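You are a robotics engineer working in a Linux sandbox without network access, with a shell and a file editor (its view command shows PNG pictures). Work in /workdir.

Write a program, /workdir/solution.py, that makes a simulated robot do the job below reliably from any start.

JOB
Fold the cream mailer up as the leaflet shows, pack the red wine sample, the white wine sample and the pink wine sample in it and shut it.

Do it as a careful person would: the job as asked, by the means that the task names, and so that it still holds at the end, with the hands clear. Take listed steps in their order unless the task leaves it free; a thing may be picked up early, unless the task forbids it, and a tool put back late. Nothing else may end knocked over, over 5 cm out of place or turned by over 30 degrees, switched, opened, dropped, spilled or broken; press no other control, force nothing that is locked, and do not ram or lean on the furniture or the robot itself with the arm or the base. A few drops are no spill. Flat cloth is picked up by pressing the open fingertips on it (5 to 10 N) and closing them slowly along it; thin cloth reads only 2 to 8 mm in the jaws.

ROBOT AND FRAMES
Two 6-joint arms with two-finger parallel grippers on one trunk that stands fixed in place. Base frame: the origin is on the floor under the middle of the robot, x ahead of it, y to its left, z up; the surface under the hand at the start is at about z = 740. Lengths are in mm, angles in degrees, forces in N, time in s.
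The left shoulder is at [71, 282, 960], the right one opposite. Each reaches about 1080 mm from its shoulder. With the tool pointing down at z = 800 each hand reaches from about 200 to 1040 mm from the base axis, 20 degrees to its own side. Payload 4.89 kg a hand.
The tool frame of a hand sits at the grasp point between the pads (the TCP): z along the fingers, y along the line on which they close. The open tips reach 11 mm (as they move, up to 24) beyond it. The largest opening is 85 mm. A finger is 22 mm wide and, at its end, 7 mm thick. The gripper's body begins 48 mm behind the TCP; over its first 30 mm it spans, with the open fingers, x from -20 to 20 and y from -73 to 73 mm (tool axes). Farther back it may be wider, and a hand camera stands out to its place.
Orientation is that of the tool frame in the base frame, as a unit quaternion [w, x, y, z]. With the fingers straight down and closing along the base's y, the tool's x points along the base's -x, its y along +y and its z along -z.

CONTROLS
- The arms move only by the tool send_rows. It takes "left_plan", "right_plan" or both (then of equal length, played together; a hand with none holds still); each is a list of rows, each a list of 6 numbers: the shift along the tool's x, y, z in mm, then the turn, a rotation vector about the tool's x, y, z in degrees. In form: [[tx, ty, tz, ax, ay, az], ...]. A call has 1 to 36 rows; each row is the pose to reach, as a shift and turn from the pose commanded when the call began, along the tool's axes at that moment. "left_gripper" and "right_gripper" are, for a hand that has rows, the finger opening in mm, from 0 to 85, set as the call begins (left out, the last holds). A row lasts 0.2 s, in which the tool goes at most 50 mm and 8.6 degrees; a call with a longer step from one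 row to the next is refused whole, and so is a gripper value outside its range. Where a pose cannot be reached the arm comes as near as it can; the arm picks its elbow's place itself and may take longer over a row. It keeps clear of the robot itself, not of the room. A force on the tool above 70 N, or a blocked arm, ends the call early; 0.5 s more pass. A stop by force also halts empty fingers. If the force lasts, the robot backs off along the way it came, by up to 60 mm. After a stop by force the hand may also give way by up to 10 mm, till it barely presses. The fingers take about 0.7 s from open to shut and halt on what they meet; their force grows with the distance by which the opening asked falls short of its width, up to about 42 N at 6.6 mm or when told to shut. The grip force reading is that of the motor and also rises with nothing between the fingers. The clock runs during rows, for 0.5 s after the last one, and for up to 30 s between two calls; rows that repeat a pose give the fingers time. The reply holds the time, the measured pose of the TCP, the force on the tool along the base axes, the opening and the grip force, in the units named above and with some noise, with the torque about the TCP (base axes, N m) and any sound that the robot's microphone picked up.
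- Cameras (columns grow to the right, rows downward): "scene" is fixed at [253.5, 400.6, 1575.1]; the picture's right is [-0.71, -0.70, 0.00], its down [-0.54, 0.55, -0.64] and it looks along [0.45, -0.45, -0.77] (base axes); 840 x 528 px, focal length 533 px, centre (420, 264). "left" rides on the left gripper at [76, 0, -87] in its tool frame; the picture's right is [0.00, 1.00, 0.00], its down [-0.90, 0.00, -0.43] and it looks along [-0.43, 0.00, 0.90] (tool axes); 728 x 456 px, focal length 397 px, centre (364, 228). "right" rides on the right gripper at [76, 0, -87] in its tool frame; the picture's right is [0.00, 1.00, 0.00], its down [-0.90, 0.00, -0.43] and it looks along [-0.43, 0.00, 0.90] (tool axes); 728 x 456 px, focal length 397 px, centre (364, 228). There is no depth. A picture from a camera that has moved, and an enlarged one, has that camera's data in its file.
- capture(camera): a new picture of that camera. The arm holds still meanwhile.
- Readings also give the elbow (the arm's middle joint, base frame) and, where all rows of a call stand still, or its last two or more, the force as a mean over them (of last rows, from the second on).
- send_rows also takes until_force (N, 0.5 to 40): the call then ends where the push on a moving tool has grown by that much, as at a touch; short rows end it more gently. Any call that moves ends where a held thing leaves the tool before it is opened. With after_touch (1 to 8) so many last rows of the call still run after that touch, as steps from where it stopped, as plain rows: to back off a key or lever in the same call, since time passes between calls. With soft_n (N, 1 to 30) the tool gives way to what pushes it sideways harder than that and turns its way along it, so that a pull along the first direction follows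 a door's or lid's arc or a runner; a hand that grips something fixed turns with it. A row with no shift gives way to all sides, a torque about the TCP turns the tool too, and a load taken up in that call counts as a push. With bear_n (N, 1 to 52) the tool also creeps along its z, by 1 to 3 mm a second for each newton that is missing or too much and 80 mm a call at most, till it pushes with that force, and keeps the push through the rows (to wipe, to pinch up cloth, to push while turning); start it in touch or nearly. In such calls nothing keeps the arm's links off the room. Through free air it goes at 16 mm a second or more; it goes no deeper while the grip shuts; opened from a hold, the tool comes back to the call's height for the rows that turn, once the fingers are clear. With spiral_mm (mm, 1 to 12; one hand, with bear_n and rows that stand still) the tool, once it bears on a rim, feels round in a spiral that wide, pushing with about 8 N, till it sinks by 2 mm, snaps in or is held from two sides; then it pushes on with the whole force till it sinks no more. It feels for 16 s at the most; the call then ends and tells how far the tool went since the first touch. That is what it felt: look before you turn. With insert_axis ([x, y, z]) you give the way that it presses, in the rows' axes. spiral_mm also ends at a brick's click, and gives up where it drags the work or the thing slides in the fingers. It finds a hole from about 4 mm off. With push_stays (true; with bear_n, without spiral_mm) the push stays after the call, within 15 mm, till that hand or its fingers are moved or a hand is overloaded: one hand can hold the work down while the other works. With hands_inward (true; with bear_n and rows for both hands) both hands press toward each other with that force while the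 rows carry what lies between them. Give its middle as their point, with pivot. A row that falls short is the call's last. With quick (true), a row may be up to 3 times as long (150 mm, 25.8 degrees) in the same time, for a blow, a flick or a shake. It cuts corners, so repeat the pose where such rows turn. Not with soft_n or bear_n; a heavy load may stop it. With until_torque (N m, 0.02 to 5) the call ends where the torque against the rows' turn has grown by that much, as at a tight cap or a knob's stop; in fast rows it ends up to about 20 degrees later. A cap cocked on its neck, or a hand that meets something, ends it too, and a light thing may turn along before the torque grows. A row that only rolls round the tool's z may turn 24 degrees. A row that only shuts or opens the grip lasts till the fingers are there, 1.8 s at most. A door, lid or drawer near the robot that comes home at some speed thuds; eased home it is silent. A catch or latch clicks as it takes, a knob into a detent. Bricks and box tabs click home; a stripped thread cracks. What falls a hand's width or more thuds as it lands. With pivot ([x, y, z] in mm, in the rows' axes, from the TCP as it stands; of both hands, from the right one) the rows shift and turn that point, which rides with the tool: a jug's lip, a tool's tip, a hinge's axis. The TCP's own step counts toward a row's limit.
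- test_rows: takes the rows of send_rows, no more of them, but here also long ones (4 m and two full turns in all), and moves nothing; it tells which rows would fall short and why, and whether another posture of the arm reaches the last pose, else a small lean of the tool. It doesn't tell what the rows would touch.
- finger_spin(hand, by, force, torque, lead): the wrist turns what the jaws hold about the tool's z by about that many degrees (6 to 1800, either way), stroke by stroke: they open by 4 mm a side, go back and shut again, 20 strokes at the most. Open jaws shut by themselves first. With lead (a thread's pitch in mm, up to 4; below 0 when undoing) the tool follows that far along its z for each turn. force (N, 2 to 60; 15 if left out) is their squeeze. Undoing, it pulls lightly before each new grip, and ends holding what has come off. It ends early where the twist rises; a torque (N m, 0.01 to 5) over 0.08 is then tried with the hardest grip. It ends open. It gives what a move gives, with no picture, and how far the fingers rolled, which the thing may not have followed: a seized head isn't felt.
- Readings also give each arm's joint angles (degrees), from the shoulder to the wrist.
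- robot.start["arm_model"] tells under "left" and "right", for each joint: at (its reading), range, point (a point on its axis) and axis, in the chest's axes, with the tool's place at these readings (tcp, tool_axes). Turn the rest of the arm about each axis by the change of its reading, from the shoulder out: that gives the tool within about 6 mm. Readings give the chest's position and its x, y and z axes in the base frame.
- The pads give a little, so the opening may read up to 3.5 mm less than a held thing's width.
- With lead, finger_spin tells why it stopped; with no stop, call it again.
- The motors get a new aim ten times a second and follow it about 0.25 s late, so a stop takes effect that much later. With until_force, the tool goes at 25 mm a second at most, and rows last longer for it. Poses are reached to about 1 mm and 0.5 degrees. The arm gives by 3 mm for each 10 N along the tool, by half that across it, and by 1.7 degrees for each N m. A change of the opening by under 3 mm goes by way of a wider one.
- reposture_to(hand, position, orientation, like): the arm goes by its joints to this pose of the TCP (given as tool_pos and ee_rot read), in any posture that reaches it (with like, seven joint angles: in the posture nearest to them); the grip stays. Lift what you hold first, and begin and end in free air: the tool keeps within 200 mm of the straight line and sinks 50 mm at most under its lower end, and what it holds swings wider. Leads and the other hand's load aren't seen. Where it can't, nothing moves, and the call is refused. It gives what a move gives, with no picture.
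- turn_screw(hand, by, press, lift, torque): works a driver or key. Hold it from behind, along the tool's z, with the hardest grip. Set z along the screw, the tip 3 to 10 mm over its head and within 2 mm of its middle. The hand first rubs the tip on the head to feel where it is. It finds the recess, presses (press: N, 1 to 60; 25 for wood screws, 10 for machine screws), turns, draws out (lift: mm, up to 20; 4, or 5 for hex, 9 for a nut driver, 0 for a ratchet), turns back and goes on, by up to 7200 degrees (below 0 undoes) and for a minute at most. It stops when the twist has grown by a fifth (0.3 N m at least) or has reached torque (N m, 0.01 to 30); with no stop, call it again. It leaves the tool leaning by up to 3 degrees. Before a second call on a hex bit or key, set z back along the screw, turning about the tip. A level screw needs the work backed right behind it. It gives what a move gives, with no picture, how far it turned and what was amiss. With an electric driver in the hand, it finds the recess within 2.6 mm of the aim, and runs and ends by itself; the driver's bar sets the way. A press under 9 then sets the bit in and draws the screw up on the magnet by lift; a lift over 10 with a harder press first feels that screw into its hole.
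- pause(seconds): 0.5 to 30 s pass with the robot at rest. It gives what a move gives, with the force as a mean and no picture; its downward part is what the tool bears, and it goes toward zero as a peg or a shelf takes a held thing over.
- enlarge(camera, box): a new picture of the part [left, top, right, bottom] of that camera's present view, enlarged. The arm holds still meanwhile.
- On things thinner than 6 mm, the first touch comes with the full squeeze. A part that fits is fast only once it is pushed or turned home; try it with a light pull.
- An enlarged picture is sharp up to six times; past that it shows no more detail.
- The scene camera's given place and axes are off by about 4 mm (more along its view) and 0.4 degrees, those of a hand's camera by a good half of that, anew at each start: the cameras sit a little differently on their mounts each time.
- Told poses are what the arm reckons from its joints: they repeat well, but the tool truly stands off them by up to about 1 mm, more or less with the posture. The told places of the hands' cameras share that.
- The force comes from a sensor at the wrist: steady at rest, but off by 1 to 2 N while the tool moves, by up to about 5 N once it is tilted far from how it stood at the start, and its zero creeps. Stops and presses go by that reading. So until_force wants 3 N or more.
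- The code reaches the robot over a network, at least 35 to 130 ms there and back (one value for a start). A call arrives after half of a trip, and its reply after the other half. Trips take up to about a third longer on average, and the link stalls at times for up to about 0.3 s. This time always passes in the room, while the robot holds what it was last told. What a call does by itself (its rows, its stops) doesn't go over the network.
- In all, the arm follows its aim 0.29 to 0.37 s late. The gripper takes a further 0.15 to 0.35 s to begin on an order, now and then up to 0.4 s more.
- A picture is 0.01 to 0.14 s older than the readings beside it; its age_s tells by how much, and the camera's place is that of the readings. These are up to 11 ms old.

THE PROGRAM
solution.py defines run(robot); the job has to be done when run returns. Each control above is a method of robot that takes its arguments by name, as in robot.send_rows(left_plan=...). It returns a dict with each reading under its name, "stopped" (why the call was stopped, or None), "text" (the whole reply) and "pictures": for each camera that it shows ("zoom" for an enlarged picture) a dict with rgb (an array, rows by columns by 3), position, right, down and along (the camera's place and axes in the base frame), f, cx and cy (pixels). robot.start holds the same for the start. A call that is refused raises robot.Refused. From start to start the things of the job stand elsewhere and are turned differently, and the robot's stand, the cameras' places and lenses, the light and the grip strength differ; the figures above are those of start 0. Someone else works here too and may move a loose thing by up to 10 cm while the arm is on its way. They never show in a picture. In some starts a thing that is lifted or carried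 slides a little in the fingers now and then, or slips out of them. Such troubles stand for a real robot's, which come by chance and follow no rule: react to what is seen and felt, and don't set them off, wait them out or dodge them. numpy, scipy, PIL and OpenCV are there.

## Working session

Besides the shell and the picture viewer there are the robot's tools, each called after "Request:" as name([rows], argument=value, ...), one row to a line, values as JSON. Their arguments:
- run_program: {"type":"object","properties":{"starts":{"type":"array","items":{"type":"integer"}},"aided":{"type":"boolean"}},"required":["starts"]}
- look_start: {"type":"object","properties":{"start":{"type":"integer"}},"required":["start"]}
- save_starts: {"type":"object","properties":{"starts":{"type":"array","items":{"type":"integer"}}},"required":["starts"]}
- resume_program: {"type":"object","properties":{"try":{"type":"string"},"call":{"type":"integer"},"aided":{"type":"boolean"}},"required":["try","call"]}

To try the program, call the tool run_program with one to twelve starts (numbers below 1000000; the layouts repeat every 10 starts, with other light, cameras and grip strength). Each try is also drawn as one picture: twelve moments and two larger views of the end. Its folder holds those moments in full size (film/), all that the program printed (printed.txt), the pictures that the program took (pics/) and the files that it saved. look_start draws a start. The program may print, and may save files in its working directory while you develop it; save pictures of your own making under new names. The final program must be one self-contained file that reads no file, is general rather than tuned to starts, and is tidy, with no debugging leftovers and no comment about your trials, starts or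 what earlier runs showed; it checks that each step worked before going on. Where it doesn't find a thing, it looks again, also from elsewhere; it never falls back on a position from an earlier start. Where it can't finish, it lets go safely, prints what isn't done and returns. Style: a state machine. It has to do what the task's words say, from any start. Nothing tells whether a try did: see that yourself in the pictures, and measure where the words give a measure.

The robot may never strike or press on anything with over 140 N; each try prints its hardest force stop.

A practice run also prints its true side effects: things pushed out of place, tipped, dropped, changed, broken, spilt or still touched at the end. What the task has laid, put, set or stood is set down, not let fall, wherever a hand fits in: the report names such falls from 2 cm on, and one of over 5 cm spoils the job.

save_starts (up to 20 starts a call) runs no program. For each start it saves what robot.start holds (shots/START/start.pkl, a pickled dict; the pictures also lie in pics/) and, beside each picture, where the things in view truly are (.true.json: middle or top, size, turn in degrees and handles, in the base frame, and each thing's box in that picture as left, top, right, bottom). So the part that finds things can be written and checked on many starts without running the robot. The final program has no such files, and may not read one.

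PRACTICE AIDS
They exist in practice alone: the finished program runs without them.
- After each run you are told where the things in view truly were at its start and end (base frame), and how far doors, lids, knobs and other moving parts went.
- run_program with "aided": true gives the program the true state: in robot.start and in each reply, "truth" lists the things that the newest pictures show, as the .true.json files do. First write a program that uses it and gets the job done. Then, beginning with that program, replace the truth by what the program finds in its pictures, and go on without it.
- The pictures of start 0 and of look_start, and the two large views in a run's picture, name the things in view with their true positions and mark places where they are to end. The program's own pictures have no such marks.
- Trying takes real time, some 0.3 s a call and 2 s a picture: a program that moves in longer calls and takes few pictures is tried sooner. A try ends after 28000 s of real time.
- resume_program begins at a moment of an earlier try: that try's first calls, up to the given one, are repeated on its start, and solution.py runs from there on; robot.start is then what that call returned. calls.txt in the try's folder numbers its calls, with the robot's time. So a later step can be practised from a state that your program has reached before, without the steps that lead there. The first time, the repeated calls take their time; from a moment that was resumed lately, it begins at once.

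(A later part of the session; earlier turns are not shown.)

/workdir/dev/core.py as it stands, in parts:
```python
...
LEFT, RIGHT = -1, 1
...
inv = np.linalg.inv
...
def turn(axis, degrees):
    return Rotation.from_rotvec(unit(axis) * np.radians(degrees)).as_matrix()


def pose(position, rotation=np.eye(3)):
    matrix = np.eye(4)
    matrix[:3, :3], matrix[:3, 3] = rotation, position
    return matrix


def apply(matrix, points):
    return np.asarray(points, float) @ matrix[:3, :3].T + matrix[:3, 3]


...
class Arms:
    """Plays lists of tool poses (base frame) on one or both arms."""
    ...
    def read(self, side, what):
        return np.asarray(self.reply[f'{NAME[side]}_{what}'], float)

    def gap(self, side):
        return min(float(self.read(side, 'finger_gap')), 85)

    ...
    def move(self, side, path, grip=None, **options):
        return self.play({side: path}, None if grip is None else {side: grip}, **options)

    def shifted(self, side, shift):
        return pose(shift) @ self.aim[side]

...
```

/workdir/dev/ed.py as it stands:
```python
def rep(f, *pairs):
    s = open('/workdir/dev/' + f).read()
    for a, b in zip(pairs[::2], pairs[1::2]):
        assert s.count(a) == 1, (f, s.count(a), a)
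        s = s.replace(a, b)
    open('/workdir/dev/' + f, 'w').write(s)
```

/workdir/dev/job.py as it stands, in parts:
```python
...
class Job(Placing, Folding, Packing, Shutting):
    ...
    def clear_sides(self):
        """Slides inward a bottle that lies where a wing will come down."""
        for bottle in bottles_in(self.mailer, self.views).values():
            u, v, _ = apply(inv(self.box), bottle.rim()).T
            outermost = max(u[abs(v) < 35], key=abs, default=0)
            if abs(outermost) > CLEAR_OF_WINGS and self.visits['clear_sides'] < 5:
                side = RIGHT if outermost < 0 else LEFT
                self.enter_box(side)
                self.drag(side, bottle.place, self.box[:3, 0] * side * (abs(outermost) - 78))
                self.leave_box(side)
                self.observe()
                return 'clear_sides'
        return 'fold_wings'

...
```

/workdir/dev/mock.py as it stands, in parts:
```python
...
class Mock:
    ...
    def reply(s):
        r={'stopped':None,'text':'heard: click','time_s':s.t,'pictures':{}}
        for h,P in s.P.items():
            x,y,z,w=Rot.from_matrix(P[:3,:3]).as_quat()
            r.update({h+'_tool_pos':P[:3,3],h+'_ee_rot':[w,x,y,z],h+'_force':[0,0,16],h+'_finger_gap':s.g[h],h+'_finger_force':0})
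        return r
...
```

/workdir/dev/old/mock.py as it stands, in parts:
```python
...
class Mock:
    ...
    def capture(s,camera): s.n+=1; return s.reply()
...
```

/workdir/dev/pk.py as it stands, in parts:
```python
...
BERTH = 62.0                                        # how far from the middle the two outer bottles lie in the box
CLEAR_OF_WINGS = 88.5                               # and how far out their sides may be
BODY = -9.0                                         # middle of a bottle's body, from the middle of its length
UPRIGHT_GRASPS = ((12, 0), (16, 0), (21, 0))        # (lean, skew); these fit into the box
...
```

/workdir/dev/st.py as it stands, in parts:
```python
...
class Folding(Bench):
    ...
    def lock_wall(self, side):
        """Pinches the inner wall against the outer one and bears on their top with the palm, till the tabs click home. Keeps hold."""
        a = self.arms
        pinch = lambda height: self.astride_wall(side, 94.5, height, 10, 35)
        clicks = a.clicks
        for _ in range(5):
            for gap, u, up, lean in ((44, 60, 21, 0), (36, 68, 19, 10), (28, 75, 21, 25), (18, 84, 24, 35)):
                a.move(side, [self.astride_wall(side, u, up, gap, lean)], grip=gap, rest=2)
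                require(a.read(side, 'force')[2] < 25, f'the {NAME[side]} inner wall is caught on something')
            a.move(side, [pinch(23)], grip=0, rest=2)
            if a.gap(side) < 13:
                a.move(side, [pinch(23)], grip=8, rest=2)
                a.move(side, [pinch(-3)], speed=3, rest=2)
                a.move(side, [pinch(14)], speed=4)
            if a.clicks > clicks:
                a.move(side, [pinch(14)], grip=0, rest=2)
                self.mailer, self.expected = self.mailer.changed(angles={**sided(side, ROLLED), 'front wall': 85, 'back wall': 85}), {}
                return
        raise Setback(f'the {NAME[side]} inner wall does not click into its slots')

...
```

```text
truly, at the end (base frame, mm): cream mailer left wall top middle [729.0, 91.0, 807.0], turned to 88.6 degrees (shut 90.0, open 0.0); cream mailer right wall top middle [733.0, -109.0, 806.0], turned to 92.3 degrees (shut 90.0, open 0.0); cream mailer left lid wing middle [732.0, 84.0, 781.0], turned to 89.1 degrees (shut 90.0, open 0.0); cream mailer right lid wing middle [735.0, -101.0, 781.0], turned to 89.1 degrees (shut 90.0, open 0.0); cream mailer left outer wall middle [729.0, 95.0, 774.0], turned to 89.6 degrees (shut 90.0, open 0.0); cream mailer left inner wall middle [729.0, 88.0, 775.0], turned to 90.8 degrees (shut 90.0, open 0.0); cream mailer right outer wall middle [733.0, -112.0, 774.0], turned to 89.6 degrees (shut 90.0, open 0.0); cream mailer right inner wall middle [733.0, -105.0, 774.0], turned to 87.1 degrees (shut 90.0, open 0.0); cream mailer lid middle [733.0, -9.0, 805.0], turned to 92.0 degrees (shut 90.0, open 0.0); cream mailer tuck flap middle [676.0, -10.0, 775.0], turned to 87.5 degrees (shut 90.0, open 0.0); cream mailer front wall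 middle [673.0, -10.0, 774.0], turned to 90.7 degrees (shut 90.0, open 0.0); cream mailer back wall middle [790.0, -8.0, 774.0], turned to 89.4 degrees (shut 90.0, open 0.0)
truly, parts that move: cream mailer tuck flap turns from 90 (shut) to 0 (open) degrees: -0 at the start, -0.3 to 117.5 on the way, 87.5 at the end; cream mailer left lid wing turns from 90 (shut) to 0 (open) degrees: 0 at the start, 0 to 166.8 on the way, 89.1 at the end; cream mailer lid turns from 90 (shut) to 0 (open) degrees: -0 at the start, -2.4 to 92 on the way, 92 at the end; cream mailer right inner wall turns from 90 (shut) to 0 (open) degrees: 0 at the start, 0 to 109.6 on the way, 87.1 at the end; cream mailer left back ear turns from 90 (shut) to 0 (open) degrees: 0 at the start, -1.3 to 156.3 on the way, 89.5 at the end; cream mailer back wall turns from 90 (shut) to 0 (open) degrees: -0 at the start, -0 to 135 on the way, 89.4 at the end; cream mailer right wall top turns from 90 (shut) to 0 (open) degrees: 0 at the start, 0 to 99.1 on the way, 92.3 at the end; cream mailer right lid wing turns from 90 (shut) to 0 (open) degrees: 0 at the start, -0.3 to 166.5 on the way, 89.1 at the end
fetch_bottle: the red wine is not where it was
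The mailer is folded, packed and shut.

start 40126: the program ran to its end; ended at 794 s after 431 calls; force stops 0; side effects: none; picture: runs/060_start40126/film.png
truly, at the start (base frame, mm): cream mailer middle [754.0, 69.0, 741.0], turned -52.0 degrees; red wine sample middle [709.0, 401.0, 748.0], turned -114.0 degrees; cream mailer inside top [757.0, 72.0, 743.0], turned -52.0 degrees; white wine sample middle [888.0, 410.0, 748.0], turned -69.0 degrees; pink wine sample middle [749.0, -397.0, 748.0], turned 177.0 degrees; cream mailer left inner wall middle [626.0, 232.0, 741.0], turned to 0.0 degrees (shut 90.0, open 0.0); cream mailer left wall top middle [647.0, 204.0, 741.0], turned to -0.0 degrees (shut 90.0, open 0.0); cream mailer left outer wall middle [670.0, 176.0, 741.0], turned to -0.0 degrees (shut 90.0, open 0.0); cream mailer left front ear middle [605.0, 113.0, 741.0], turned to -0.0 degrees (shut 90.0, open 0.0); cream mailer left back ear middle [746.0, 224.0, 741.0], turned to 0.0 degrees (shut 90.0, open 0.0); cream mailer front wall middle [683.0, 13.0, 741.0], turned to 0.0 degrees (shut 90.0, open 0.0); cream mailer left lid wing middle [824.0, 272.0, 741.0], turned to 0.0 degrees (shut 90.0, open 0.0); cream mailer right front ear middle [761.0, -85.0, 741.0], turned to -0.0 degrees (shut 90.0, open 0.0); cream mailer back wall middle [825.0, 126.0, 741.0], turned to -0.0 degrees (shut 90.0, open 0.0); cream mailer right outer wall middle [838.0, -38.0, 741.0], turned to -0.0 degrees (shut 90.0, open 0.0)
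truly, at the end (base frame, mm): cream mailer middle [666.0, 18.0, 741.0], turned -87.0 degrees; white wine sample middle [665.0, 73.0, 751.0], turned -84.0 degrees; cream mailer lid middle [667.0, 18.0, 816.0], turned to 79.1 degrees (shut 90.0, open 0.0); cream mailer tuck flap middle [611.0, 16.0, 797.0], turned to 99.1 degrees (shut 90.0, open 0.0); cream mailer left wall top middle [662.0, 118.0, 807.0], turned to 87.7 degrees (shut 90.0, open 0.0); cream mailer right wall top middle [671.0, -82.0, 807.0], turned to 88.9 degrees (shut 90.0, open 0.0); cream mailer left lid wing middle [659.0, 110.0, 792.0], turned to 88.9 degrees (shut 90.0, open 0.0); cream mailer right lid wing middle [667.0, -74.0, 792.0], turned to 88.8 degrees (shut 90.0, open 0.0); cream mailer front wall middle [608.0, 16.0, 774.0], turned to 90.2 degrees (shut 90.0, open 0.0); cream mailer back wall middle [724.0, 21.0, 774.0], turned to 91.2 degrees (shut 90.0, open 0.0); cream mailer left outer wall middle [662.0, 122.0, 774.0], turned to 89.6 degrees (shut 90.0, open 0.0); cream mailer right outer wall middle [671.0, -85.0, 774.0], turned to 89.6 degrees (shut 90.0, open 0.0)
truly, parts that move: cream mailer left inner wall turns from 90 (shut) to 0 (open) degrees: 0 at the start, 0 to 108.7 on the way, 91.6 at the end; cream mailer left wall top turns from 90 (shut) to 0 (open) degrees: -0 at the start, -0 to 99.2 on the way, 87.7 at the end; cream mailer left outer wall turns from 90 (shut) to 0 (open) degrees: -0 at the start, -0 to 93.8 on the way, 89.6 at the end; cream mailer left front ear turns from 90 (shut) to 0 (open) degrees: -0 at the start, -4.7 to 159 on the way, 89.5 at the end; cream mailer left back ear turns from 90 (shut) to 0 (open) degrees: 0 at the start, -0.2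 to 157 on the way, 89.5 at the end; cream mailer front wall turns from 90 (shut) to 0 (open) degrees: 0 at the start, 0 to 137.2 on the way, 90.2 at the end; cream mailer left lid wing turns from 90 (shut) to 0 (open) degrees: 0 at the start, 0 to 168.7 on the way, 88.9 at the end; cream mailer right front ear turns from 90 (shut) to 0 (open) degrees: -0 at the start, -4.7 to 157 on the way, 89.5 at the end
fetch_bottle: a move was stopped: stopped in row 7 (left hand): the held thing left the tool; the commanded pose is now the measured one
shut_lid: something keeps the lid from shutting
shut_lid: something keeps the lid from shutting
shut_lid: something keeps the lid from shutting
shut_lid: something keeps the lid from shutting
shut_lid: something keeps the lid from shutting
shut_lid: something keeps the lid from shutting
Not done: shut lid, and the steps after it.

start 58337: the program ran to its end; ended at 720 s after 375 calls; force stops 0; side effects: none; picture: runs/060_start58337/film.png
truly, at the start (base frame, mm): cream mailer middle [740.0, -12.0, 741.0], turned -75.0 degrees; red wine sample middle [933.0, 243.0, 748.0], turned 167.0 degrees; cream mailer inside top [744.0, -11.0, 743.0], turned -75.0 degrees; white wine sample middle [753.0, 427.0, 748.0], turned 102.0 degrees; pink wine sample middle [780.0, -322.0, 748.0], turned -84.0 degrees; cream mailer right front ear middle [685.0, -156.0, 741.0], turned to -0.0 degrees (shut 90.0, open 0.0); cream mailer right inner wall middle [792.0, -212.0, 741.0], turned to 0.0 degrees (shut 90.0, open 0.0); cream mailer right wall top middle [783.0, -178.0, 741.0], turned to 0.0 degrees (shut 90.0, open 0.0); cream mailer left inner wall middle [687.0, 189.0, 741.0], turned to 0.0 degrees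 (shut 90.0, open 0.0); cream mailer right outer wall middle [774.0, -143.0, 741.0], turned to -0.0 degrees (shut 90.0, open 0.0); cream mailer left wall top middle [696.0, 155.0, 741.0], turned to 0.0 degrees (shut 90.0, open 0.0); cream mailer front wall middle [652.0, -35.0, 741.0], turned to 0.0 degrees (shut 90.0, open 0.0); cream mailer left front ear middle [621.0, 88.0, 741.0], turned to -0.0 degrees (shut 90.0, open 0.0); cream mailer left outer wall middle [705.0, 120.0, 741.0], turned to -0.0 degrees (shut 90.0, open 0.0); cream mailer right back ear middle [858.0, -111.0, 741.0], turned to 0.0 degrees (shut 90.0, open 0.0); cream mailer left back ear middle [795.0, 133.0, 741.0], turned to 0.0 degrees (shut 90.0, open 0.0)
truly, at the end (base frame, mm): cream mailer left wall top middle [697.0, 78.0, 807.0], turned to 85.3 degrees (shut 90.0, open 0.0); cream mailer right wall top middle [699.0, -122.0, 806.0], turned to 92.3 degrees (shut 90.0, open 0.0); cream mailer left lid wing middle [699.0, 70.0, 781.0], turned to 89.1 degrees (shut 90.0, open 0.0); cream mailer right lid wing middle [701.0, -114.0, 781.0], turned to 89.0 degrees (shut 90.0, open 0.0); cream mailer left outer wall middle [697.0, 82.0, 774.0], turned to 89.6 degrees (shut 90.0, open 0.0); cream mailer left inner wall middle [697.0, 74.0, 775.0], turned to 94.1 degrees (shut 90.0, open 0.0); cream mailer right outer wall middle [699.0, -125.0, 774.0], turned to 89.6 degrees (shut 90.0, open 0.0); cream mailer right inner wall middle [699.0, -118.0, 774.0], turned to 87.0 degrees (shut 90.0, open 0.0); cream mailer lid middle [700.0, -22.0, 806.0], turned to 91.2 degrees (shut 90.0, open 0.0); cream mailer tuck flap middle [643.0, -23.0, 776.0], turned to 88.4 degrees (shut 90.0, open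 0.0); cream mailer front wall middle [640.0, -23.0, 774.0], turned to 90.6 degrees (shut 90.0, open 0.0); cream mailer back wall middle [757.0, -21.0, 774.0], turned to 89.8 degrees (shut 90.0, open 0.0)
truly, parts that move: cream mailer right front ear turns from 90 (shut) to 0 (open) degrees: -0 at the start, -2.7 to 158.1 on the way, 89.5 at the end; cream mailer right inner wall turns from 90 (shut) to 0 (open) degrees: 0 at the start, 0 to 105.1 on the way, 87 at the end; cream mailer right wall top turns from 90 (shut) to 0 (open) degrees: 0 at the start, 0 to 99.3 on the way, 92.3 at the end; cream mailer left inner wall turns from 90 (shut) to 0 (open) degrees: 0 at the start, 0 to 123.3 on the way, 94.1 at the end; cream mailer right outer wall turns from 90 (shut) to 0 (open) degrees: -0 at the start, -0 to 92.8 on the way, 89.6 at the end; cream mailer left wall top turns from 90 (shut) to 0 (open) degrees: 0 at the start, 0 to 86.8 on the way, 85.3 at the end; cream mailer front wall turns from 90 (shut) to 0 (open) degrees: 0 at the start, 0 to 136 on the way, 90.6 at the end; cream mailer left front ear turns from 90 (shut) to 0 (open) degrees: -0 at the start, -2.7 to 162.2 on the way, 89.5 at the end
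roll_inner_walls: the left inner wall does not click into its slots
The mailer is folded, packed and shut.

start 71568: the program ran to its end; ended at 639 s after 363 calls; force stops 0; side effects: none; picture: runs/060_start71568/film.png
truly, at the start (base frame, mm): cream mailer middle [724.0, -12.0, 741.0], turned -71.0 degrees; red wine sample middle [803.0, 294.0, 748.0], turned 35.0 degrees; cream mailer inside top [728.0, -11.0, 743.0], turned -71.0 degrees; white wine sample middle [664.0, 323.0, 748.0], turned -63.0 degrees; pink wine sample middle [703.0, -400.0, 748.0], turned 3.0 degrees; cream mailer left inner wall middle [657.0, 184.0, 741.0], turned to 0.0 degrees (shut 90.0, open 0.0); cream mailer right front ear middle [681.0, -160.0, 741.0], turned to -0.0 degrees (shut 90.0, open 0.0); cream mailer left wall top middle [668.0, 150.0, 741.0], turned to 0.0 degrees (shut 90.0, open 0.0); cream mailer left outer wall middle [680.0, 117.0, 741.0], turned to -0.0 degrees (shut 90.0, open 0.0); cream mailer right inner wall middle [792.0, -208.0, 741.0], turned to 0.0 degrees (shut 90.0, open 0.0); cream mailer right wall top middle [780.0, -174.0, 741.0], turned to 0.0 degrees (shut 90.0, open 0.0); cream mailer right outer wall middle [769.0, -141.0, 741.0], turned to -0.0 degrees (shut 90.0, open 0.0); cream mailer left front ear middle [598.0, 78.0, 741.0], turned to -0.0 degrees (shut 90.0, open 0.0); cream mailer left back ear middle [768.0, 136.0, 741.0], turned to 0.0 degrees (shut 90.0, open 0.0); cream mailer front wall middle [638.0, -42.0, 741.0], turned to 0.0 degrees (shut 90.0, open 0.0); cream mailer left lid wing middle [857.0, 157.0, 741.0], turned to 0.0 degrees (shut 90.0, open 0.0)
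truly, at the end (base frame, mm): cream mailer left wall top middle [692.0, 101.0, 807.0], turned to 87.4 degrees (shut 90.0, open 0.0); cream mailer right wall top middle [696.0, -99.0, 807.0], turned to 89.3 degrees (shut 90.0, open 0.0); cream mailer left lid wing middle [695.0, 93.0, 781.0], turned to 89.1 degrees (shut 90.0, open 0.0); cream mailer right lid wing middle [699.0, -92.0, 781.0], turned to 89.1 degrees (shut 90.0, open 0.0); cream mailer left outer wall middle [692.0, 104.0, 774.0], turned to 89.6 degrees (shut 90.0, open 0.0); cream mailer left inner wall middle [692.0, 97.0, 775.0], turned to 91.9 degrees (shut 90.0, open 0.0); cream mailer right outer wall middle [696.0, -103.0, 774.0], turned to 89.6 degrees (shut 90.0, open 0.0); cream mailer right inner wall middle [696.0, -96.0, 775.0], turned to 90.1 degrees (shut 90.0, open 0.0); cream mailer lid middle [697.0, 1.0, 805.0], turned to 92.6 degrees (shut 90.0, open 0.0); cream mailer tuck flap middle [639.0, 0.0, 775.0], turned to 86.9 degrees (shut 90.0, open 0.0); cream mailer front wall middle [636.0, 0.0, 774.0], turned to 90.8 degrees (shut 90.0, open 0.0); cream mailer back wall middle [753.0, 2.0, 774.0], turned to 88.8 degrees (shut 90.0, open 0.0)
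truly, parts that move: cream mailer left inner wall turns from 90 (shut) to 0 (open) degrees: 0 at the start, 0 to 108.8 on the way, 91.9 at the end; cream mailer right front ear turns from 90 (shut) to 0 (open) degrees: -0 at the start, -4.2 to 158.4 on the way, 89.5 at the end; cream mailer left wall top turns from 90 (shut) to 0 (open) degrees: 0 at the start, 0 to 99.2 on the way, 87.4 at the end; cream mailer left outer wall turns from 90 (shut) to 0 (open) degrees: -0 at the start, -0 to 93.2 on the way, 89.6 at the end; cream mailer right inner wall turns from 90 (shut) to 0 (open) degrees: 0 at the start, 0 to 109.7 on the way, 90.1 at the end; cream mailer right wall top turns from 90 (shut) to 0 (open) degrees: 0 at the start, 0 to 91.4 on the way, 89.3 at the end; cream mailer right outer wall turns from 90 (shut) to 0 (open) degrees: -0 at the start, -0 to 92.8 on the way, 89.6 at the end; cream mailer left front ear turns from 90 (shut) to 0 (open) degrees: -0 at the start, -4.2 to 159.9 on the way, 89.5 at the end
make_room: the red wine is not where it was
fetch_bottle: something lies in the berth
The mailer is folded, packed and shut.

start 93799: the program ran to its end; ended at 701 s after 371 calls; force stops 0; side effects: none; picture: runs/060_start93799/film.png
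truly, at the start (base frame, mm): cream mailer middle [836.0, 54.0, 741.0], turned 55.0 degrees; red wine sample middle [877.0, 386.0, 748.0], turned 83.0 degrees; cream mailer inside top [832.0, 57.0, 743.0], turned 55.0 degrees; white wine sample middle [773.0, 548.0, 748.0], turned 139.0 degrees; pink wine sample middle [780.0, -266.0, 748.0], turned 85.0 degrees; cream mailer right lid wing middle [753.0, 253.0, 741.0], turned to 0.0 degrees (shut 90.0, open 0.0); cream mailer tuck flap middle [617.0, 206.0, 741.0], turned to -0.0 degrees (shut 90.0, open 0.0); cream mailer lid middle [687.0, 157.0, 741.0], turned to -0.0 degrees (shut 90.0, open 0.0); cream mailer right back ear middle [834.0, 209.0, 741.0], turned to 0.0 degrees (shut 90.0, open 0.0); cream mailer back wall middle [761.0, 106.0, 741.0], turned to -0.0 degrees (shut 90.0, open 0.0); cream mailer left inner wall middle [718.0, -116.0, 741.0], turned to 0.0 degrees (shut 90.0, open 0.0); cream mailer left lid wing middle [621.0, 62.0, 741.0], turned to 0.0 degrees (shut 90.0, open 0.0); cream mailer left wall top middle [738.0, -87.0, 741.0], turned to 0.0 degrees (shut 90.0, open 0.0); cream mailer left back ear middle [690.0, 2.0, 741.0], turned to 0.0 degrees (shut 90.0, open 0.0); cream mailer right wall top middle [934.0, 196.0, 741.0], turned to 0.0 degrees (shut 90.0, open 0.0); cream mailer right outer wall middle [913.0, 166.0, 741.0], turned to -0.0 degrees (shut 90.0, open 0.0)
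truly, at the end (base frame, mm): cream mailer left wall top middle [692.0, 110.0, 807.0], turned to 79.1 degrees (shut 90.0, open 0.0); cream mailer right wall top middle [696.0, -91.0, 807.0], turned to 88.4 degrees (shut 90.0, open 0.0); cream mailer left lid wing middle [696.0, 102.0, 781.0], turned to 89.1 degrees (shut 90.0, open 0.0); cream mailer right lid wing middle [700.0, -83.0, 781.0], turned to 89.1 degrees (shut 90.0, open 0.0); cream mailer left outer wall middle [692.0, 113.0, 774.0], turned to 89.7 degrees (shut 90.0, open 0.0); cream mailer right front ear middle [663.0, -91.0, 773.0], turned to 89.5 degrees (shut 90.0, open 0.0); cream mailer right outer wall middle [696.0, -94.0, 774.0], turned to 89.6 degrees (shut 90.0, open 0.0); cream mailer left inner wall middle [692.0, 106.0, 776.0], turned to 100.1 degrees (shut 90.0, open 0.0); cream mailer right inner wall middle [696.0, -87.0, 775.0], turned to 91.0 degrees (shut 90.0, open 0.0); cream mailer lid middle [698.0, 10.0, 805.0], turned to 93.4 degrees (shut 90.0, open 0.0); cream mailer tuck flap middle [640.0, 9.0, 774.0], turned to 86.0 degrees (shut 90.0, open 0.0); cream mailer front wall middle [635.0, 8.0, 774.0], turned to 89.5 degrees (shut 90.0, open 0.0); cream mailer back wall middle [754.0, 11.0, 774.0], turned to 88.3 degrees (shut 90.0, open 0.0)
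truly, parts that move: cream mailer right lid wing turns from 90 (shut) to 0 (open) degrees: 0 at the start, 0 to 166 on the way, 89.1 at the end; cream mailer tuck flap turns from 90 (shut) to 0 (open) degrees: -0 at the start, -0.8 to 121.5 on the way, 86 at the end; cream mailer lid turns from 90 (shut) to 0 (open) degrees: -0 at the start, -2.2 to 93.4 on the way, 93.4 at the end; cream mailer right back ear turns from 90 (shut) to 0 (open) degrees: 0 at the start, -1.2 to 156.7 on the way, 89.5 at the end; cream mailer back wall turns from 90 (shut) to 0 (open) degrees: -0 at the start, -0 to 134.9 on the way, 88.3 at the end; cream mailer left inner wall turns from 90 (shut) to 0 (open) degrees: 0 at the start, 0 to 114.9 on the way, 100.1 at the end; cream mailer left lid wing turns from 90 (shut) to 0 (open) degrees: 0 at the start, 0 to 169.7 on the way, 89.1 at the end; cream mailer left wall top turns from 90 (shut) to 0 (open) degrees: 0 at the start, 0 to 80.4 on the way, 79.1 at the end
The mailer is folded, packed and shut.
```

```bash
cd /workdir; r=runs/060_start40126; python3 - <<'E'
import glob, cv2, numpy as np, json, os
r='/workdir/runs/060_start40126'
calls=[l.split() for l in open(r+'/calls.txt') if l[0].isdigit()]
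caps=[c for c in calls if c[-1]=='capture']
F=sorted(f for f in glob.glob(r+'/pics/*.png') if 'scene' not in f); F=F[len(F)-len(caps):]
ims=[]; sel=[]
for i,(c,f) in enumerate(zip(caps,F)):
    if 'right' in f and i and 'left' in F[i-1] and int(caps[i-1][0])==int(c[0])-1 and 380<float(c[1])<660:
        sel.append((c[0],c[1]))
        pair=[cv2.resize(cv2.imread(g)[60:290,x:x+290],(290,230)) for g,x in ((F[i-1],180),(f,260))]
        im=np.vstack(pair); cv2.putText(im,f'{c[0]} t{c[1]}',(4,18),0,.55,(0,255,255),2); ims.append(im)
print(sel)
ims=ims[:10]
while len(ims)%5: ims.append(ims[0]*0)
cv2.imwrite('/workdir/pics/m.png',np.vstack([np.hstack(ims[i:i+5]) for i in range(0,len(ims),5)]))
E
```

```text
[('195', '383.4'), ('198', '386.6'), ('201', '389.5'), ('204', '391.8'), ('207', '399.2'), ('221', '416.0'), ('235', '438.4'), ('249', '458.0'), ('263', '480.1'), ('287', '517.2'), ('297', '537.0'), ('309', '562.0'), ('321', '586.8'), ('334', '614.0'), ('354', '653.8')]
```

View /workdir/pics/m.png

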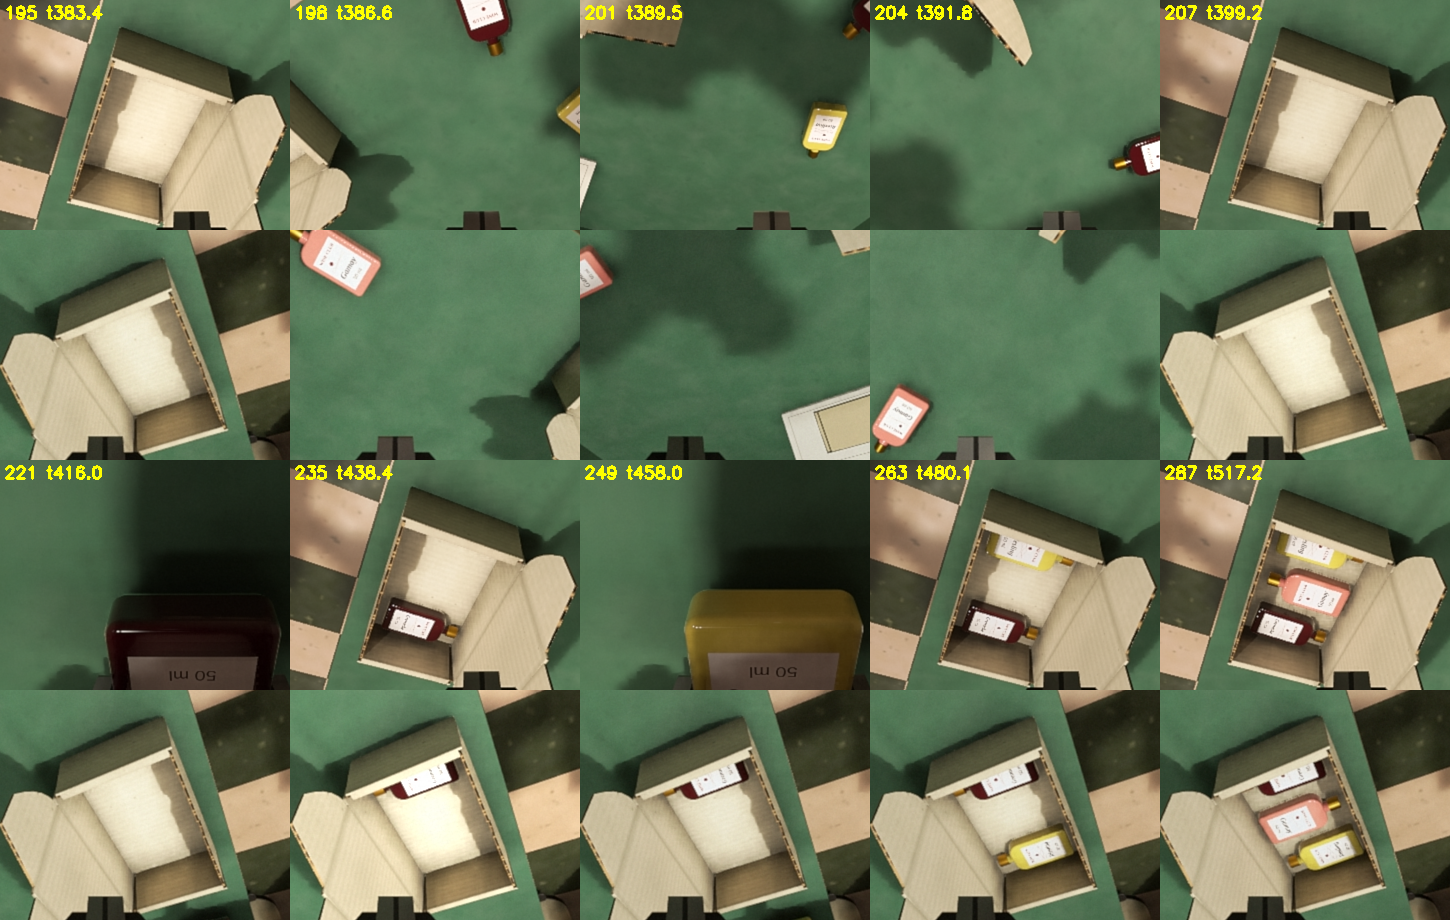

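```bash
cd /workdir; python3 - <<'E'
import glob, cv2, numpy as np, json, os
r='/workdir/runs/060_start40126'
calls=[l.split() for l in open(r+'/calls.txt') if l[0].isdigit()]
caps=[c for c in calls if c[-1]=='capture']
F=sorted(f for f in glob.glob(r+'/pics/*.png') if 'scene' not in f); F=F[len(F)-len(caps):]
by={int(c[0]):f for c,f in zip(caps,F)}
ims=[]
for n in (287,297,334,354):
    pair=[cv2.resize(cv2.imread(g)[70:280,x:x+220],(374,357),interpolation=cv2.INTER_CUBIC) for g,x in ((by[n-1],225),(by[n],290))]
    im=np.vstack(pair); cv2.putText(im,str(n),(4,18),0,.55,(0,255,255),2); ims.append(im)
cv2.imwrite('/workdir/pics/m.png',np.hstack(ims))
E
```

```text
(no output)
```

View /workdir/pics/m.png

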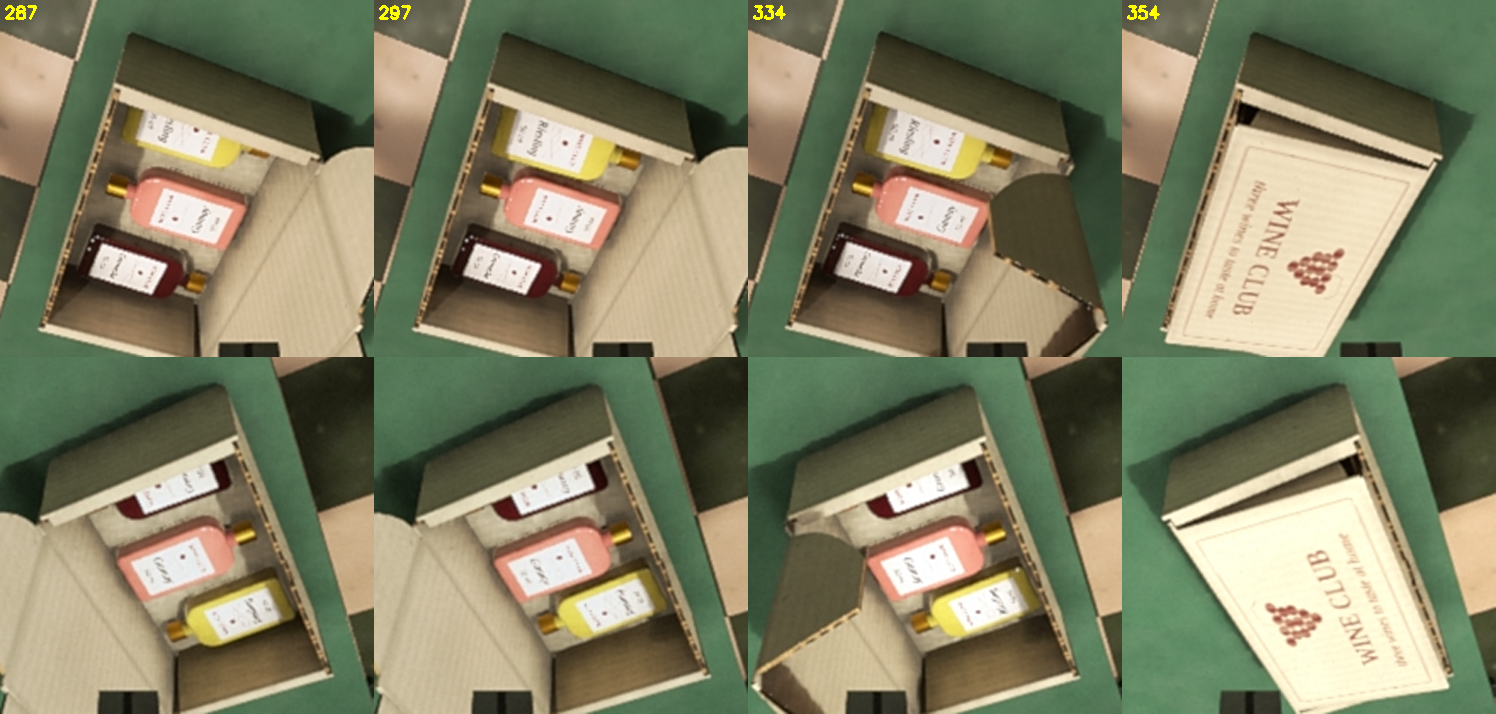

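```bash
cd /workdir/dev; sed -n '334,356p' ../runs/060_start40126/calls.txt | awk '{printf "%s %s %s; ", $1,$2,substr($4,1,4)}'; cat > probe_lid.py <<'E'
def run(robot):
    np.set_printoptions(precision=1, suppress=True, linewidth=200)
    a = Arms(robot); T = {}
    for cam in ('left', 'right', 'scene'):
        r = robot.capture(camera=cam)
        T.update({t['name']: t for t in r.get('truth') or []})
    b = T['cream mailer']; B = pose(b['centre'], turn(Z, b['yaw']))
    print(b['centre'], b['yaw'])
    for n, t in T.items():
        if 'sample' in n or 'wing' in n or 'flap' in n or n.endswith('lid'):
            print(n[-16:], apply(inv(B), t['centre']), round(t.get('yaw', 0) - b['yaw']), t.get('now'), t.get('tilt'))
E
cat core.py probe_lid.py > ../solution.py
```

```text
334 614.0 capt; 335 617.4 send; 336 617.6 capt; 337 622.2 send; 338 624.4 send; 339 625.5 send; 340 628.4 send; 341 632.8 send; 342 634.9 send; 343 636.0 send; 344 639.6 send; 345 641.0 send; 346 642.1 send; 347 644.3 send; 348 645.8 send; 349 646.7 send; 350 648.2 send; 351 650.5 send; 352 653.5 send; 353 653.6 capt; 354 653.8 capt; 355 658.1 send; 356 658.3 capt; 
```

Request:
resume_program(try="060_start40126", call=334, aided=true)

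```text
start 40126: the program ran to its end; ended at 614 s after 3 calls; force stops 0; side effects: none; picture: runs/061_start40126/film.png
truly, at the start (base frame, mm): cream mailer middle [754.0, 69.0, 741.0], turned -52.0 degrees; red wine sample middle [709.0, 401.0, 748.0], turned -114.0 degrees; cream mailer inside top [757.0, 72.0, 743.0], turned -52.0 degrees; white wine sample middle [888.0, 410.0, 748.0], turned -69.0 degrees; pink wine sample middle [749.0, -397.0, 748.0], turned 177.0 degrees; cream mailer left inner wall middle [626.0, 232.0, 741.0], turned to 0.0 degrees (shut 90.0, open 0.0); cream mailer left wall top middle [647.0, 204.0, 741.0], turned to -0.0 degrees (shut 90.0, open 0.0); cream mailer left outer wall middle [670.0, 176.0, 741.0], turned to -0.0 degrees (shut 90.0, open 0.0); cream mailer left front ear middle [605.0, 113.0, 741.0], turned to -0.0 degrees (shut 90.0, open 0.0); cream mailer left back ear middle [746.0, 224.0, 741.0], turned to 0.0 degrees (shut 90.0, open 0.0); cream mailer front wall middle [683.0, 13.0, 741.0], turned to 0.0 degrees (shut 90.0, open 0.0); cream mailer left lid wing middle [824.0, 272.0, 741.0], turned to 0.0 degrees (shut 90.0, open 0.0); cream mailer right front ear middle [761.0, -85.0, 741.0], turned to -0.0 degrees (shut 90.0, open 0.0); cream mailer back wall middle [825.0, 126.0, 741.0], turned to -0.0 degrees (shut 90.0, open 0.0); cream mailer right outer wall middle [838.0, -38.0, 741.0], turned to -0.0 degrees (shut 90.0, open 0.0)
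truly, at the end (base frame, mm): cream mailer middle [692.0, 20.0, 741.0], turned -89.0 degrees; red wine sample middle [695.0, -49.0, 751.0], turned -91.0 degrees; cream mailer inside top [696.0, 20.0, 743.0], turned -89.0 degrees; white wine sample middle [689.0, 73.0, 751.0], turned -86.0 degrees; pink wine sample middle [695.0, 18.0, 751.0], turned 92.0 degrees; cream mailer left lid wing middle [735.0, 114.0, 865.0], turned to 87.3 degrees (shut 90.0, open 0.0); cream mailer right lid wing middle [739.0, -73.0, 865.0], turned to 86.3 degrees (shut 90.0, open 0.0); cream mailer tuck flap middle [746.0, 21.0, 941.0], turned to 47.1 degrees (shut 90.0, open 0.0); cream mailer left wall top middle [689.0, 120.0, 807.0], turned to 87.7 degrees (shut 90.0, open 0.0); cream mailer right wall top middle [694.0, -81.0, 807.0], turned to 89.3 degrees (shut 90.0, open 0.0); cream mailer lid middle [761.0, 21.0, 863.0], turned to 0.9 degrees (shut 90.0, open 0.0); cream mailer left outer wall middle [689.0, 123.0, 774.0], turned to 89.6 degrees (shut 90.0, open 0.0); cream mailer right outer wall middle [694.0, -84.0, 774.0], turned to 89.6 degrees (shut 90.0, open 0.0); cream mailer left inner wall middle [689.0, 116.0, 775.0], turned to 91.6 degrees (shut 90.0, open 0.0); cream mailer right inner wall middle [694.0, -77.0, 775.0], turned to 90.1 degrees (shut 90.0, open 0.0); cream mailer left back ear middle [725.0, 120.0, 775.0], turned to 89.5 degrees (shut 90.0, open 0.0)
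truly, parts that move: cream mailer left inner wall turns from 90 (shut) to 0 (open) degrees: 0 at the start, 0 to 108.7 on the way, 91.6 at the end; cream mailer left wall top turns from 90 (shut) to 0 (open) degrees: -0 at the start, -0 to 99.2 on the way, 87.7 at the end; cream mailer left outer wall turns from 90 (shut) to 0 (open) degrees: -0 at the start, -0 to 93.8 on the way, 89.6 at the end; cream mailer left front ear turns from 90 (shut) to 0 (open) degrees: -0 at the start, -4.7 to 159 on the way, 89.5 at the end; cream mailer left back ear turns from 90 (shut) to 0 (open) degrees: 0 at the start, -0.2 to 157 on the way, 89.5 at the end; cream mailer front wall turns from 90 (shut) to 0 (open) degrees: 0 at the start, 0 to 137.2 on the way, 90.9 at the end; cream mailer left lid wing turns from 90 (shut) to 0 (open) degrees: 0 at the start, 0 to 168.7 on the way, 87.3 at the end; cream mailer right front ear turns from 90 (shut) to 0 (open) degrees: -0 at the start, -4.7 to 157 on the way, 89.5 at the end
[692.0, 20.0, 741.0] -89.0
red wine sample [69.   1.8 10. ] -2 None 0
hite wine sample [-53.   -2.1  10. ] 3 None 0
pink wine sample [ 2.1  3.  10. ] 181 None 0
er left lid wing [-93.2  44.6 124. ] 89 87.3 None
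r right lid wing [ 93.8  45.4 124. ] 89 86.3 None
mailer tuck flap [ -0.1  54.  200. ] 89 47.1 None
cream mailer lid [  0.2  69.  122. ] 89 0.9 None
```

```bash
cd /workdir/dev; python3 - <<'E'
from ed import rep
rep('pk.py', '''CLEAR_OF_WINGS = 88.5                               # and how far out their sides may be
''', '''CLEAR_OF_WINGS = 82.0                               # their sides are then brought within this, well inside the lid's wings
''')
rep('job.py', '(abs(outermost) - 78))', '(abs(outermost) - CLEAR_OF_WINGS + 7))',
 '"""Slides inward a bottle that lies where a wing will come down."""', '"""Slides the outer bottles inward, away from where the wings will come down."""')
E
grep " lock_wall " ../runs/052_start30/trace.txt | sed 's/ | r[ *]*\[.*g[0-9.]* \[/ [/' | cut -c1-175 | head -9; sed -n '168,200p' ../runs/060_start93799/calls.txt | awk '{printf "%s %s %s; ", $1,$2,substr($4,1,4)}'; echo; grep -n " lock_wall \| roll_wall \| stand_walls " ../runs/052_start39/trace.txt | head -19 | awk '{printf "%s %s %s; ", $1,$2,$3}'
```

```text
#151 t=301 lock_wall | l*[-83.   -0.9  22.6] F[-3.2 -1.4  2.3] g44.0 | r[97.8  1.2 52. ] F[ 0.4 -0.5  5.8] g17.6 
#152 t=302 lock_wall | l*[-86.    4.9  20.4] F[-0.1 -0.1 -0.5] g34.4 ['stopped in row 4 (left hand): the held thing left the tool; the commanded pose is now the measured one']
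#153 t=304 lock_wall | l*[-85.6   7.8  19.4] F[-0.2 -2.2  1.1] g36.8 | r*[97.9  1.5 51.8] F[-0.2  0.2  7.9] g17.6 
#154 t=306 lock_wall | l*[-89.1  20.5  21.3] F[-0.1 -0.5  1.1] g31.6 | r[97.8  1.3 51.5] F[0.  0.  8.1] g18.0 
#155 t=308 lock_wall | l*[-92.5  27.9  25. ] F[-0.4 -1.6  0.7] g18.8 ['stopped in row 4 (left hand): the held thing left the tool; the commanded pose is now the measured one']
#156 t=309 lock_wall | l*[-92.4  29.1  24.6] F[ 0.3 -2.8  1.5] g18.8 | r*[98.1  0.5 51.6] F[-1.1  0.2  7.7] g18.0 
#157 t=310 lock_wall | l*[-99.9  29.2  24.5] F[-3.1 -2.8  5.7] g10.0 | r[98.   0.5 51.2] F[-2.1 -0.1  7.8] g18.4 
#158 t=312 lock_wall | l*[-99.8  29.1  24.8] F[-0.7 -2.   0.5] g9.6 | r[98.3  0.6 51.2] F[-0.9 -0.4  7.9] g18.4 
#159 t=315 lock_wall | l*[-99.6  29.7  14.6] F[-5.1 -5.6 38.7] g10.0 ['heard: click, click']
168 324.6 send; 169 325.9 send; 170 327.2 send; 171 329.2 send; 172 330.5 send; 173 331.8 send; 174 335.3 send; 175 345.2 send; 176 346.5 send; 177 348.7 send; 178 350.2 send; 179 351.7 send; 180 353.0 send; 181 355.0 send; 182 357.9 send; 183 359.6 send; 184 361.7 send; 185 364.2 send; 186 366.5 send; 187 368.9 send; 188 372.8 send; 189 374.8 send; 190 378.5 send; 191 380.8 send; 192 383.6 send; 193 386.1 send; 194 388.3 send; 195 389.8 send; 196 391.1 send; 197 393.0 send; 198 395.9 send; 199 397.6 send; 200 399.7 send; 
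147:#163 t=335 stand_walls; 148:#165 t=336 stand_walls; 149:#166 t=338 stand_walls; 150:#167 t=339 stand_walls; 151:#168 t=341 stand_walls; 152:#169 t=342 stand_walls; 153:#170 t=343 stand_walls; 154:#171 t=345 stand_walls; 155:#172 t=348 roll_wall; 156:#173 t=358 roll_wall; 157:#174 t=360 lock_wall; 158:#175 t=361 lock_wall; 159:#176 t=363 lock_wall; 160:#177 t=365 lock_wall; 161:#178 t=366 lock_wall; 162:#179 t=368 lock_wall; 163:#180 t=371 lock_wall; 164:#181 t=374 lock_wall; 165:#182 t=376 lock_wall; 
```

```bash
cd /workdir/dev; cat > probe_wall.py <<'E'
def run(robot):
    np.set_printoptions(precision=1, suppress=True, linewidth=200)
    a = Arms(robot); T = {}
    def peek(tag):
        T.clear()
        for cam in ('scene', 'right'):
            T.update({t['name'][13:]: t for t in robot.capture(camera=cam).get('truth') or []})
        print(tag, 'F', a.read(LEFT, 'force'), 'M', a.read(LEFT, 'moment'), 'z', a.read(LEFT, 'tool_pos'), 'g', a.gap(LEFT), [l for l in a.reply['text'].split('\n') if 'heard' in l],
              [(n[5:], T[n]['now']) for n in ('left wall top', 'left inner wall', 'left outer wall') if n in T])
    go = lambda dz, **k: a.move(LEFT, [a.shifted(LEFT, dz * Z)], **k)
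    peek('pressed')
    go(-5, speed=3, rest=2); peek('deeper')
    go(22, speed=4); peek('eased')
    go(9, grip=18, rest=2); peek('opened')
    go(0, grip=0, rest=2); peek('shut')
    go(0, grip=8, rest=2)
    go(-26, speed=3, rest=2); peek('again')
    go(17, speed=4); peek('eased')
E
cat core.py probe_wall.py > ../solution.py
```

```text
(no output)
```

Request:
resume_program(try="060_start93799", call=182, aided=true)

```text
start 93799: the program ran to its end; ended at 372 s after 21 calls; force stops 0; side effects: club box right front ear is still touched; club box right back ear is still touched; club box left side is still touched; club box left inner is still touched; picture: runs/062_start93799/film.png
truly, at the start (base frame, mm): cream mailer middle [836.0, 54.0, 741.0], turned 55.0 degrees; red wine sample middle [877.0, 386.0, 748.0], turned 83.0 degrees; cream mailer inside top [832.0, 57.0, 743.0], turned 55.0 degrees; white wine sample middle [773.0, 548.0, 748.0], turned 139.0 degrees; pink wine sample middle [780.0, -266.0, 748.0], turned 85.0 degrees; cream mailer right lid wing middle [753.0, 253.0, 741.0], turned to 0.0 degrees (shut 90.0, open 0.0); cream mailer tuck flap middle [617.0, 206.0, 741.0], turned to -0.0 degrees (shut 90.0, open 0.0); cream mailer lid middle [687.0, 157.0, 741.0], turned to -0.0 degrees (shut 90.0, open 0.0); cream mailer right back ear middle [834.0, 209.0, 741.0], turned to 0.0 degrees (shut 90.0, open 0.0); cream mailer back wall middle [761.0, 106.0, 741.0], turned to -0.0 degrees (shut 90.0, open 0.0); cream mailer left inner wall middle [718.0, -116.0, 741.0], turned to 0.0 degrees (shut 90.0, open 0.0); cream mailer left lid wing middle [621.0, 62.0, 741.0], turned to 0.0 degrees (shut 90.0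, open 0.0); cream mailer left wall top middle [738.0, -87.0, 741.0], turned to 0.0 degrees (shut 90.0, open 0.0); cream mailer left back ear middle [690.0, 2.0, 741.0], turned to 0.0 degrees (shut 90.0, open 0.0); cream mailer right wall top middle [934.0, 196.0, 741.0], turned to 0.0 degrees (shut 90.0, open 0.0); cream mailer right outer wall middle [913.0, 166.0, 741.0], turned to -0.0 degrees (shut 90.0, open 0.0)
truly, at the end (base frame, mm): cream mailer middle [642.0, 12.0, 741.0], turned -92.0 degrees; red wine sample middle [877.0, 386.0, 748.0], turned 83.0 degrees; cream mailer inside top [646.0, 12.0, 743.0], turned -92.0 degrees; white wine sample middle [773.0, 548.0, 748.0], turned 139.0 degrees; pink wine sample middle [782.0, -372.0, 748.0], turned 90.0 degrees; cream mailer left outer wall middle [646.0, 115.0, 774.0], turned to 90.0 degrees (shut 90.0, open 0.0); cream mailer left wall top middle [646.0, 111.0, 807.0], turned to 88.2 degrees (shut 90.0, open 0.0); cream mailer right front ear middle [607.0, -87.0, 772.0], turned to 89.6 degrees (shut 90.0, open 0.0); cream mailer right back ear middle [673.0, -89.0, 774.0], turned to 90.5 degrees (shut 90.0, open 0.0); cream mailer right outer wall middle [638.0, -116.0, 764.0], turned to 42.6 degrees (shut 90.0, open 0.0); cream mailer right wall top middle [637.0, -142.0, 788.0], turned to 1.2 degrees (shut 90.0, open 0.0); cream mailer right inner wall middle [637.0, -167.0, 813.0], turned to 1.2 degrees (shut 90.0, open 0.0); cream mailer right lid wing middle [703.0, -106.0, 864.0], turned to 1.3 degrees (shut 90.0, open 0.0); cream mailer left lid wing middle [711.0, 126.0, 864.0], turned to 0.2 degrees (shut 90.0, open 0.0); cream mailer back wall middle [703.0, 10.0, 774.0], turned to 86.8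 degrees (shut 90.0, open 0.0); cream mailer front wall middle [585.0, 14.0, 774.0], turned to 91.2 degrees (shut 90.0, open 0.0)
truly, parts that move: cream mailer right lid wing turns from 90 (shut) to 0 (open) degrees: 0 at the start, 0 to 1.4 on the way, 1.3 at the end; cream mailer tuck flap turns from 90 (shut) to 0 (open) degrees: -0 at the start, -0 to -0 on the way, 0 at the end; cream mailer lid turns from 90 (shut) to 0 (open) degrees: -0 at the start, -2.2 to 0.9 on the way, 0.1 at the end; cream mailer right back ear turns from 90 (shut) to 0 (open) degrees: 0 at the start, -1.2 to 156.7 on the way, 90.5 at the end; cream mailer back wall turns from 90 (shut) to 0 (open) degrees: -0 at the start, -0 to 134.9 on the way, 86.8 at the end; cream mailer left inner wall turns from 90 (shut) to 0 (open) degrees: 0 at the start, 0 to 110.9 on the way, 109.9 at the end; cream mailer left lid wing turns from 90 (shut) to 0 (open) degrees: 0 at the start, 0 to 0.2 on the way, 0.2 at the end; cream mailer left wall top turns from 90 (shut) to 0 (open) degrees: 0 at the start, 0 to 88.7 on the way, 88.2 at the end
pressed F [-5.7  4.4 39.1] M [ 0.1 -0.1 -0.3] z [653.9 111.5 777.1] g 9.6 [] [('wall top', 70.2), ('inner wall', 109.9), ('outer wall', 89.9)]
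deeper F [-5.5  3.7 46.7] M [ 0.3  0.3 -0.2] z [653.8 111.2 775. ] g 9.9 ['heard: click, click'] [('wall top', 87.7), ('outer wall', 89.9)]
eased F [0.2 0.  1.2] M [ 0.1 -0.4 -0.2] z [653.8 111.3 775. ] g 9.6 [] [('wall top', 88.7), ('outer wall', 89.8)]
opened F [-0.6 -1.1 -1.1] M [ 0.1 -0.2  0. ] z [653.8 111.4 783.2] g 17.7 [] [('wall top', 87.6), ('outer wall', 89.6)]
shut F [-1.8  0.4 -1.4] M [ 0.1 -0.3 -0.2] z [653.5 111.5 783.3] g 9.6 [] [('wall top', 87.5), ('outer wall', 89.9)]
again F [-2.3  2.3 34.7] M [ 0.1 -0.2 -0.3] z [654.4 111.4 775.5] g 9.6 [] [('wall top', 87.6), ('outer wall', 90.0)]
eased F [-1.1  0.3  1.3] M [ 0.  -0.6 -0.3] z [654.4 111.4 775.7] g 9.6 [] [('wall top', 88.2), ('outer wall', 90.0)]
```

```bash
cd /workdir/dev; python3 - <<'E'
from ed import rep
rep('st.py', "a.move(side, [pinch(-3)], speed=3, rest=2)", "a.move(side, [pinch(-9)], speed=3, rest=2)")
E
./mk.sh core.py eyes.py bench.py st.py pk.py lid.py job.py; cp ../solution.py old/solution_v63.py; diff old/solution_v59.py ../solution.py | cut -c1-160
```

```text
915c915
<                 a.move(side, [pinch(-3)], speed=3, rest=2)
---
>                 a.move(side, [pinch(-9)], speed=3, rest=2)
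947c947
< CLEAR_OF_WINGS = 88.5                               # and how far out their sides may be
---
> CLEAR_OF_WINGS = 82.0                               # their sides are then brought within this, well inside the lid's wings
1404c1404
<         """Slides inward a bottle that lies where a wing will come down."""
---
>         """Slides the outer bottles inward, away from where the wings will come down."""
1411c1411
<                 self.drag(side, bottle.place, self.box[:3, 0] * side * (abs(outermost) - 78))
---
>                 self.drag(side, bottle.place, self.box[:3, 0] * side * (abs(outermost) - CLEAR_OF_WINGS + 7))
```

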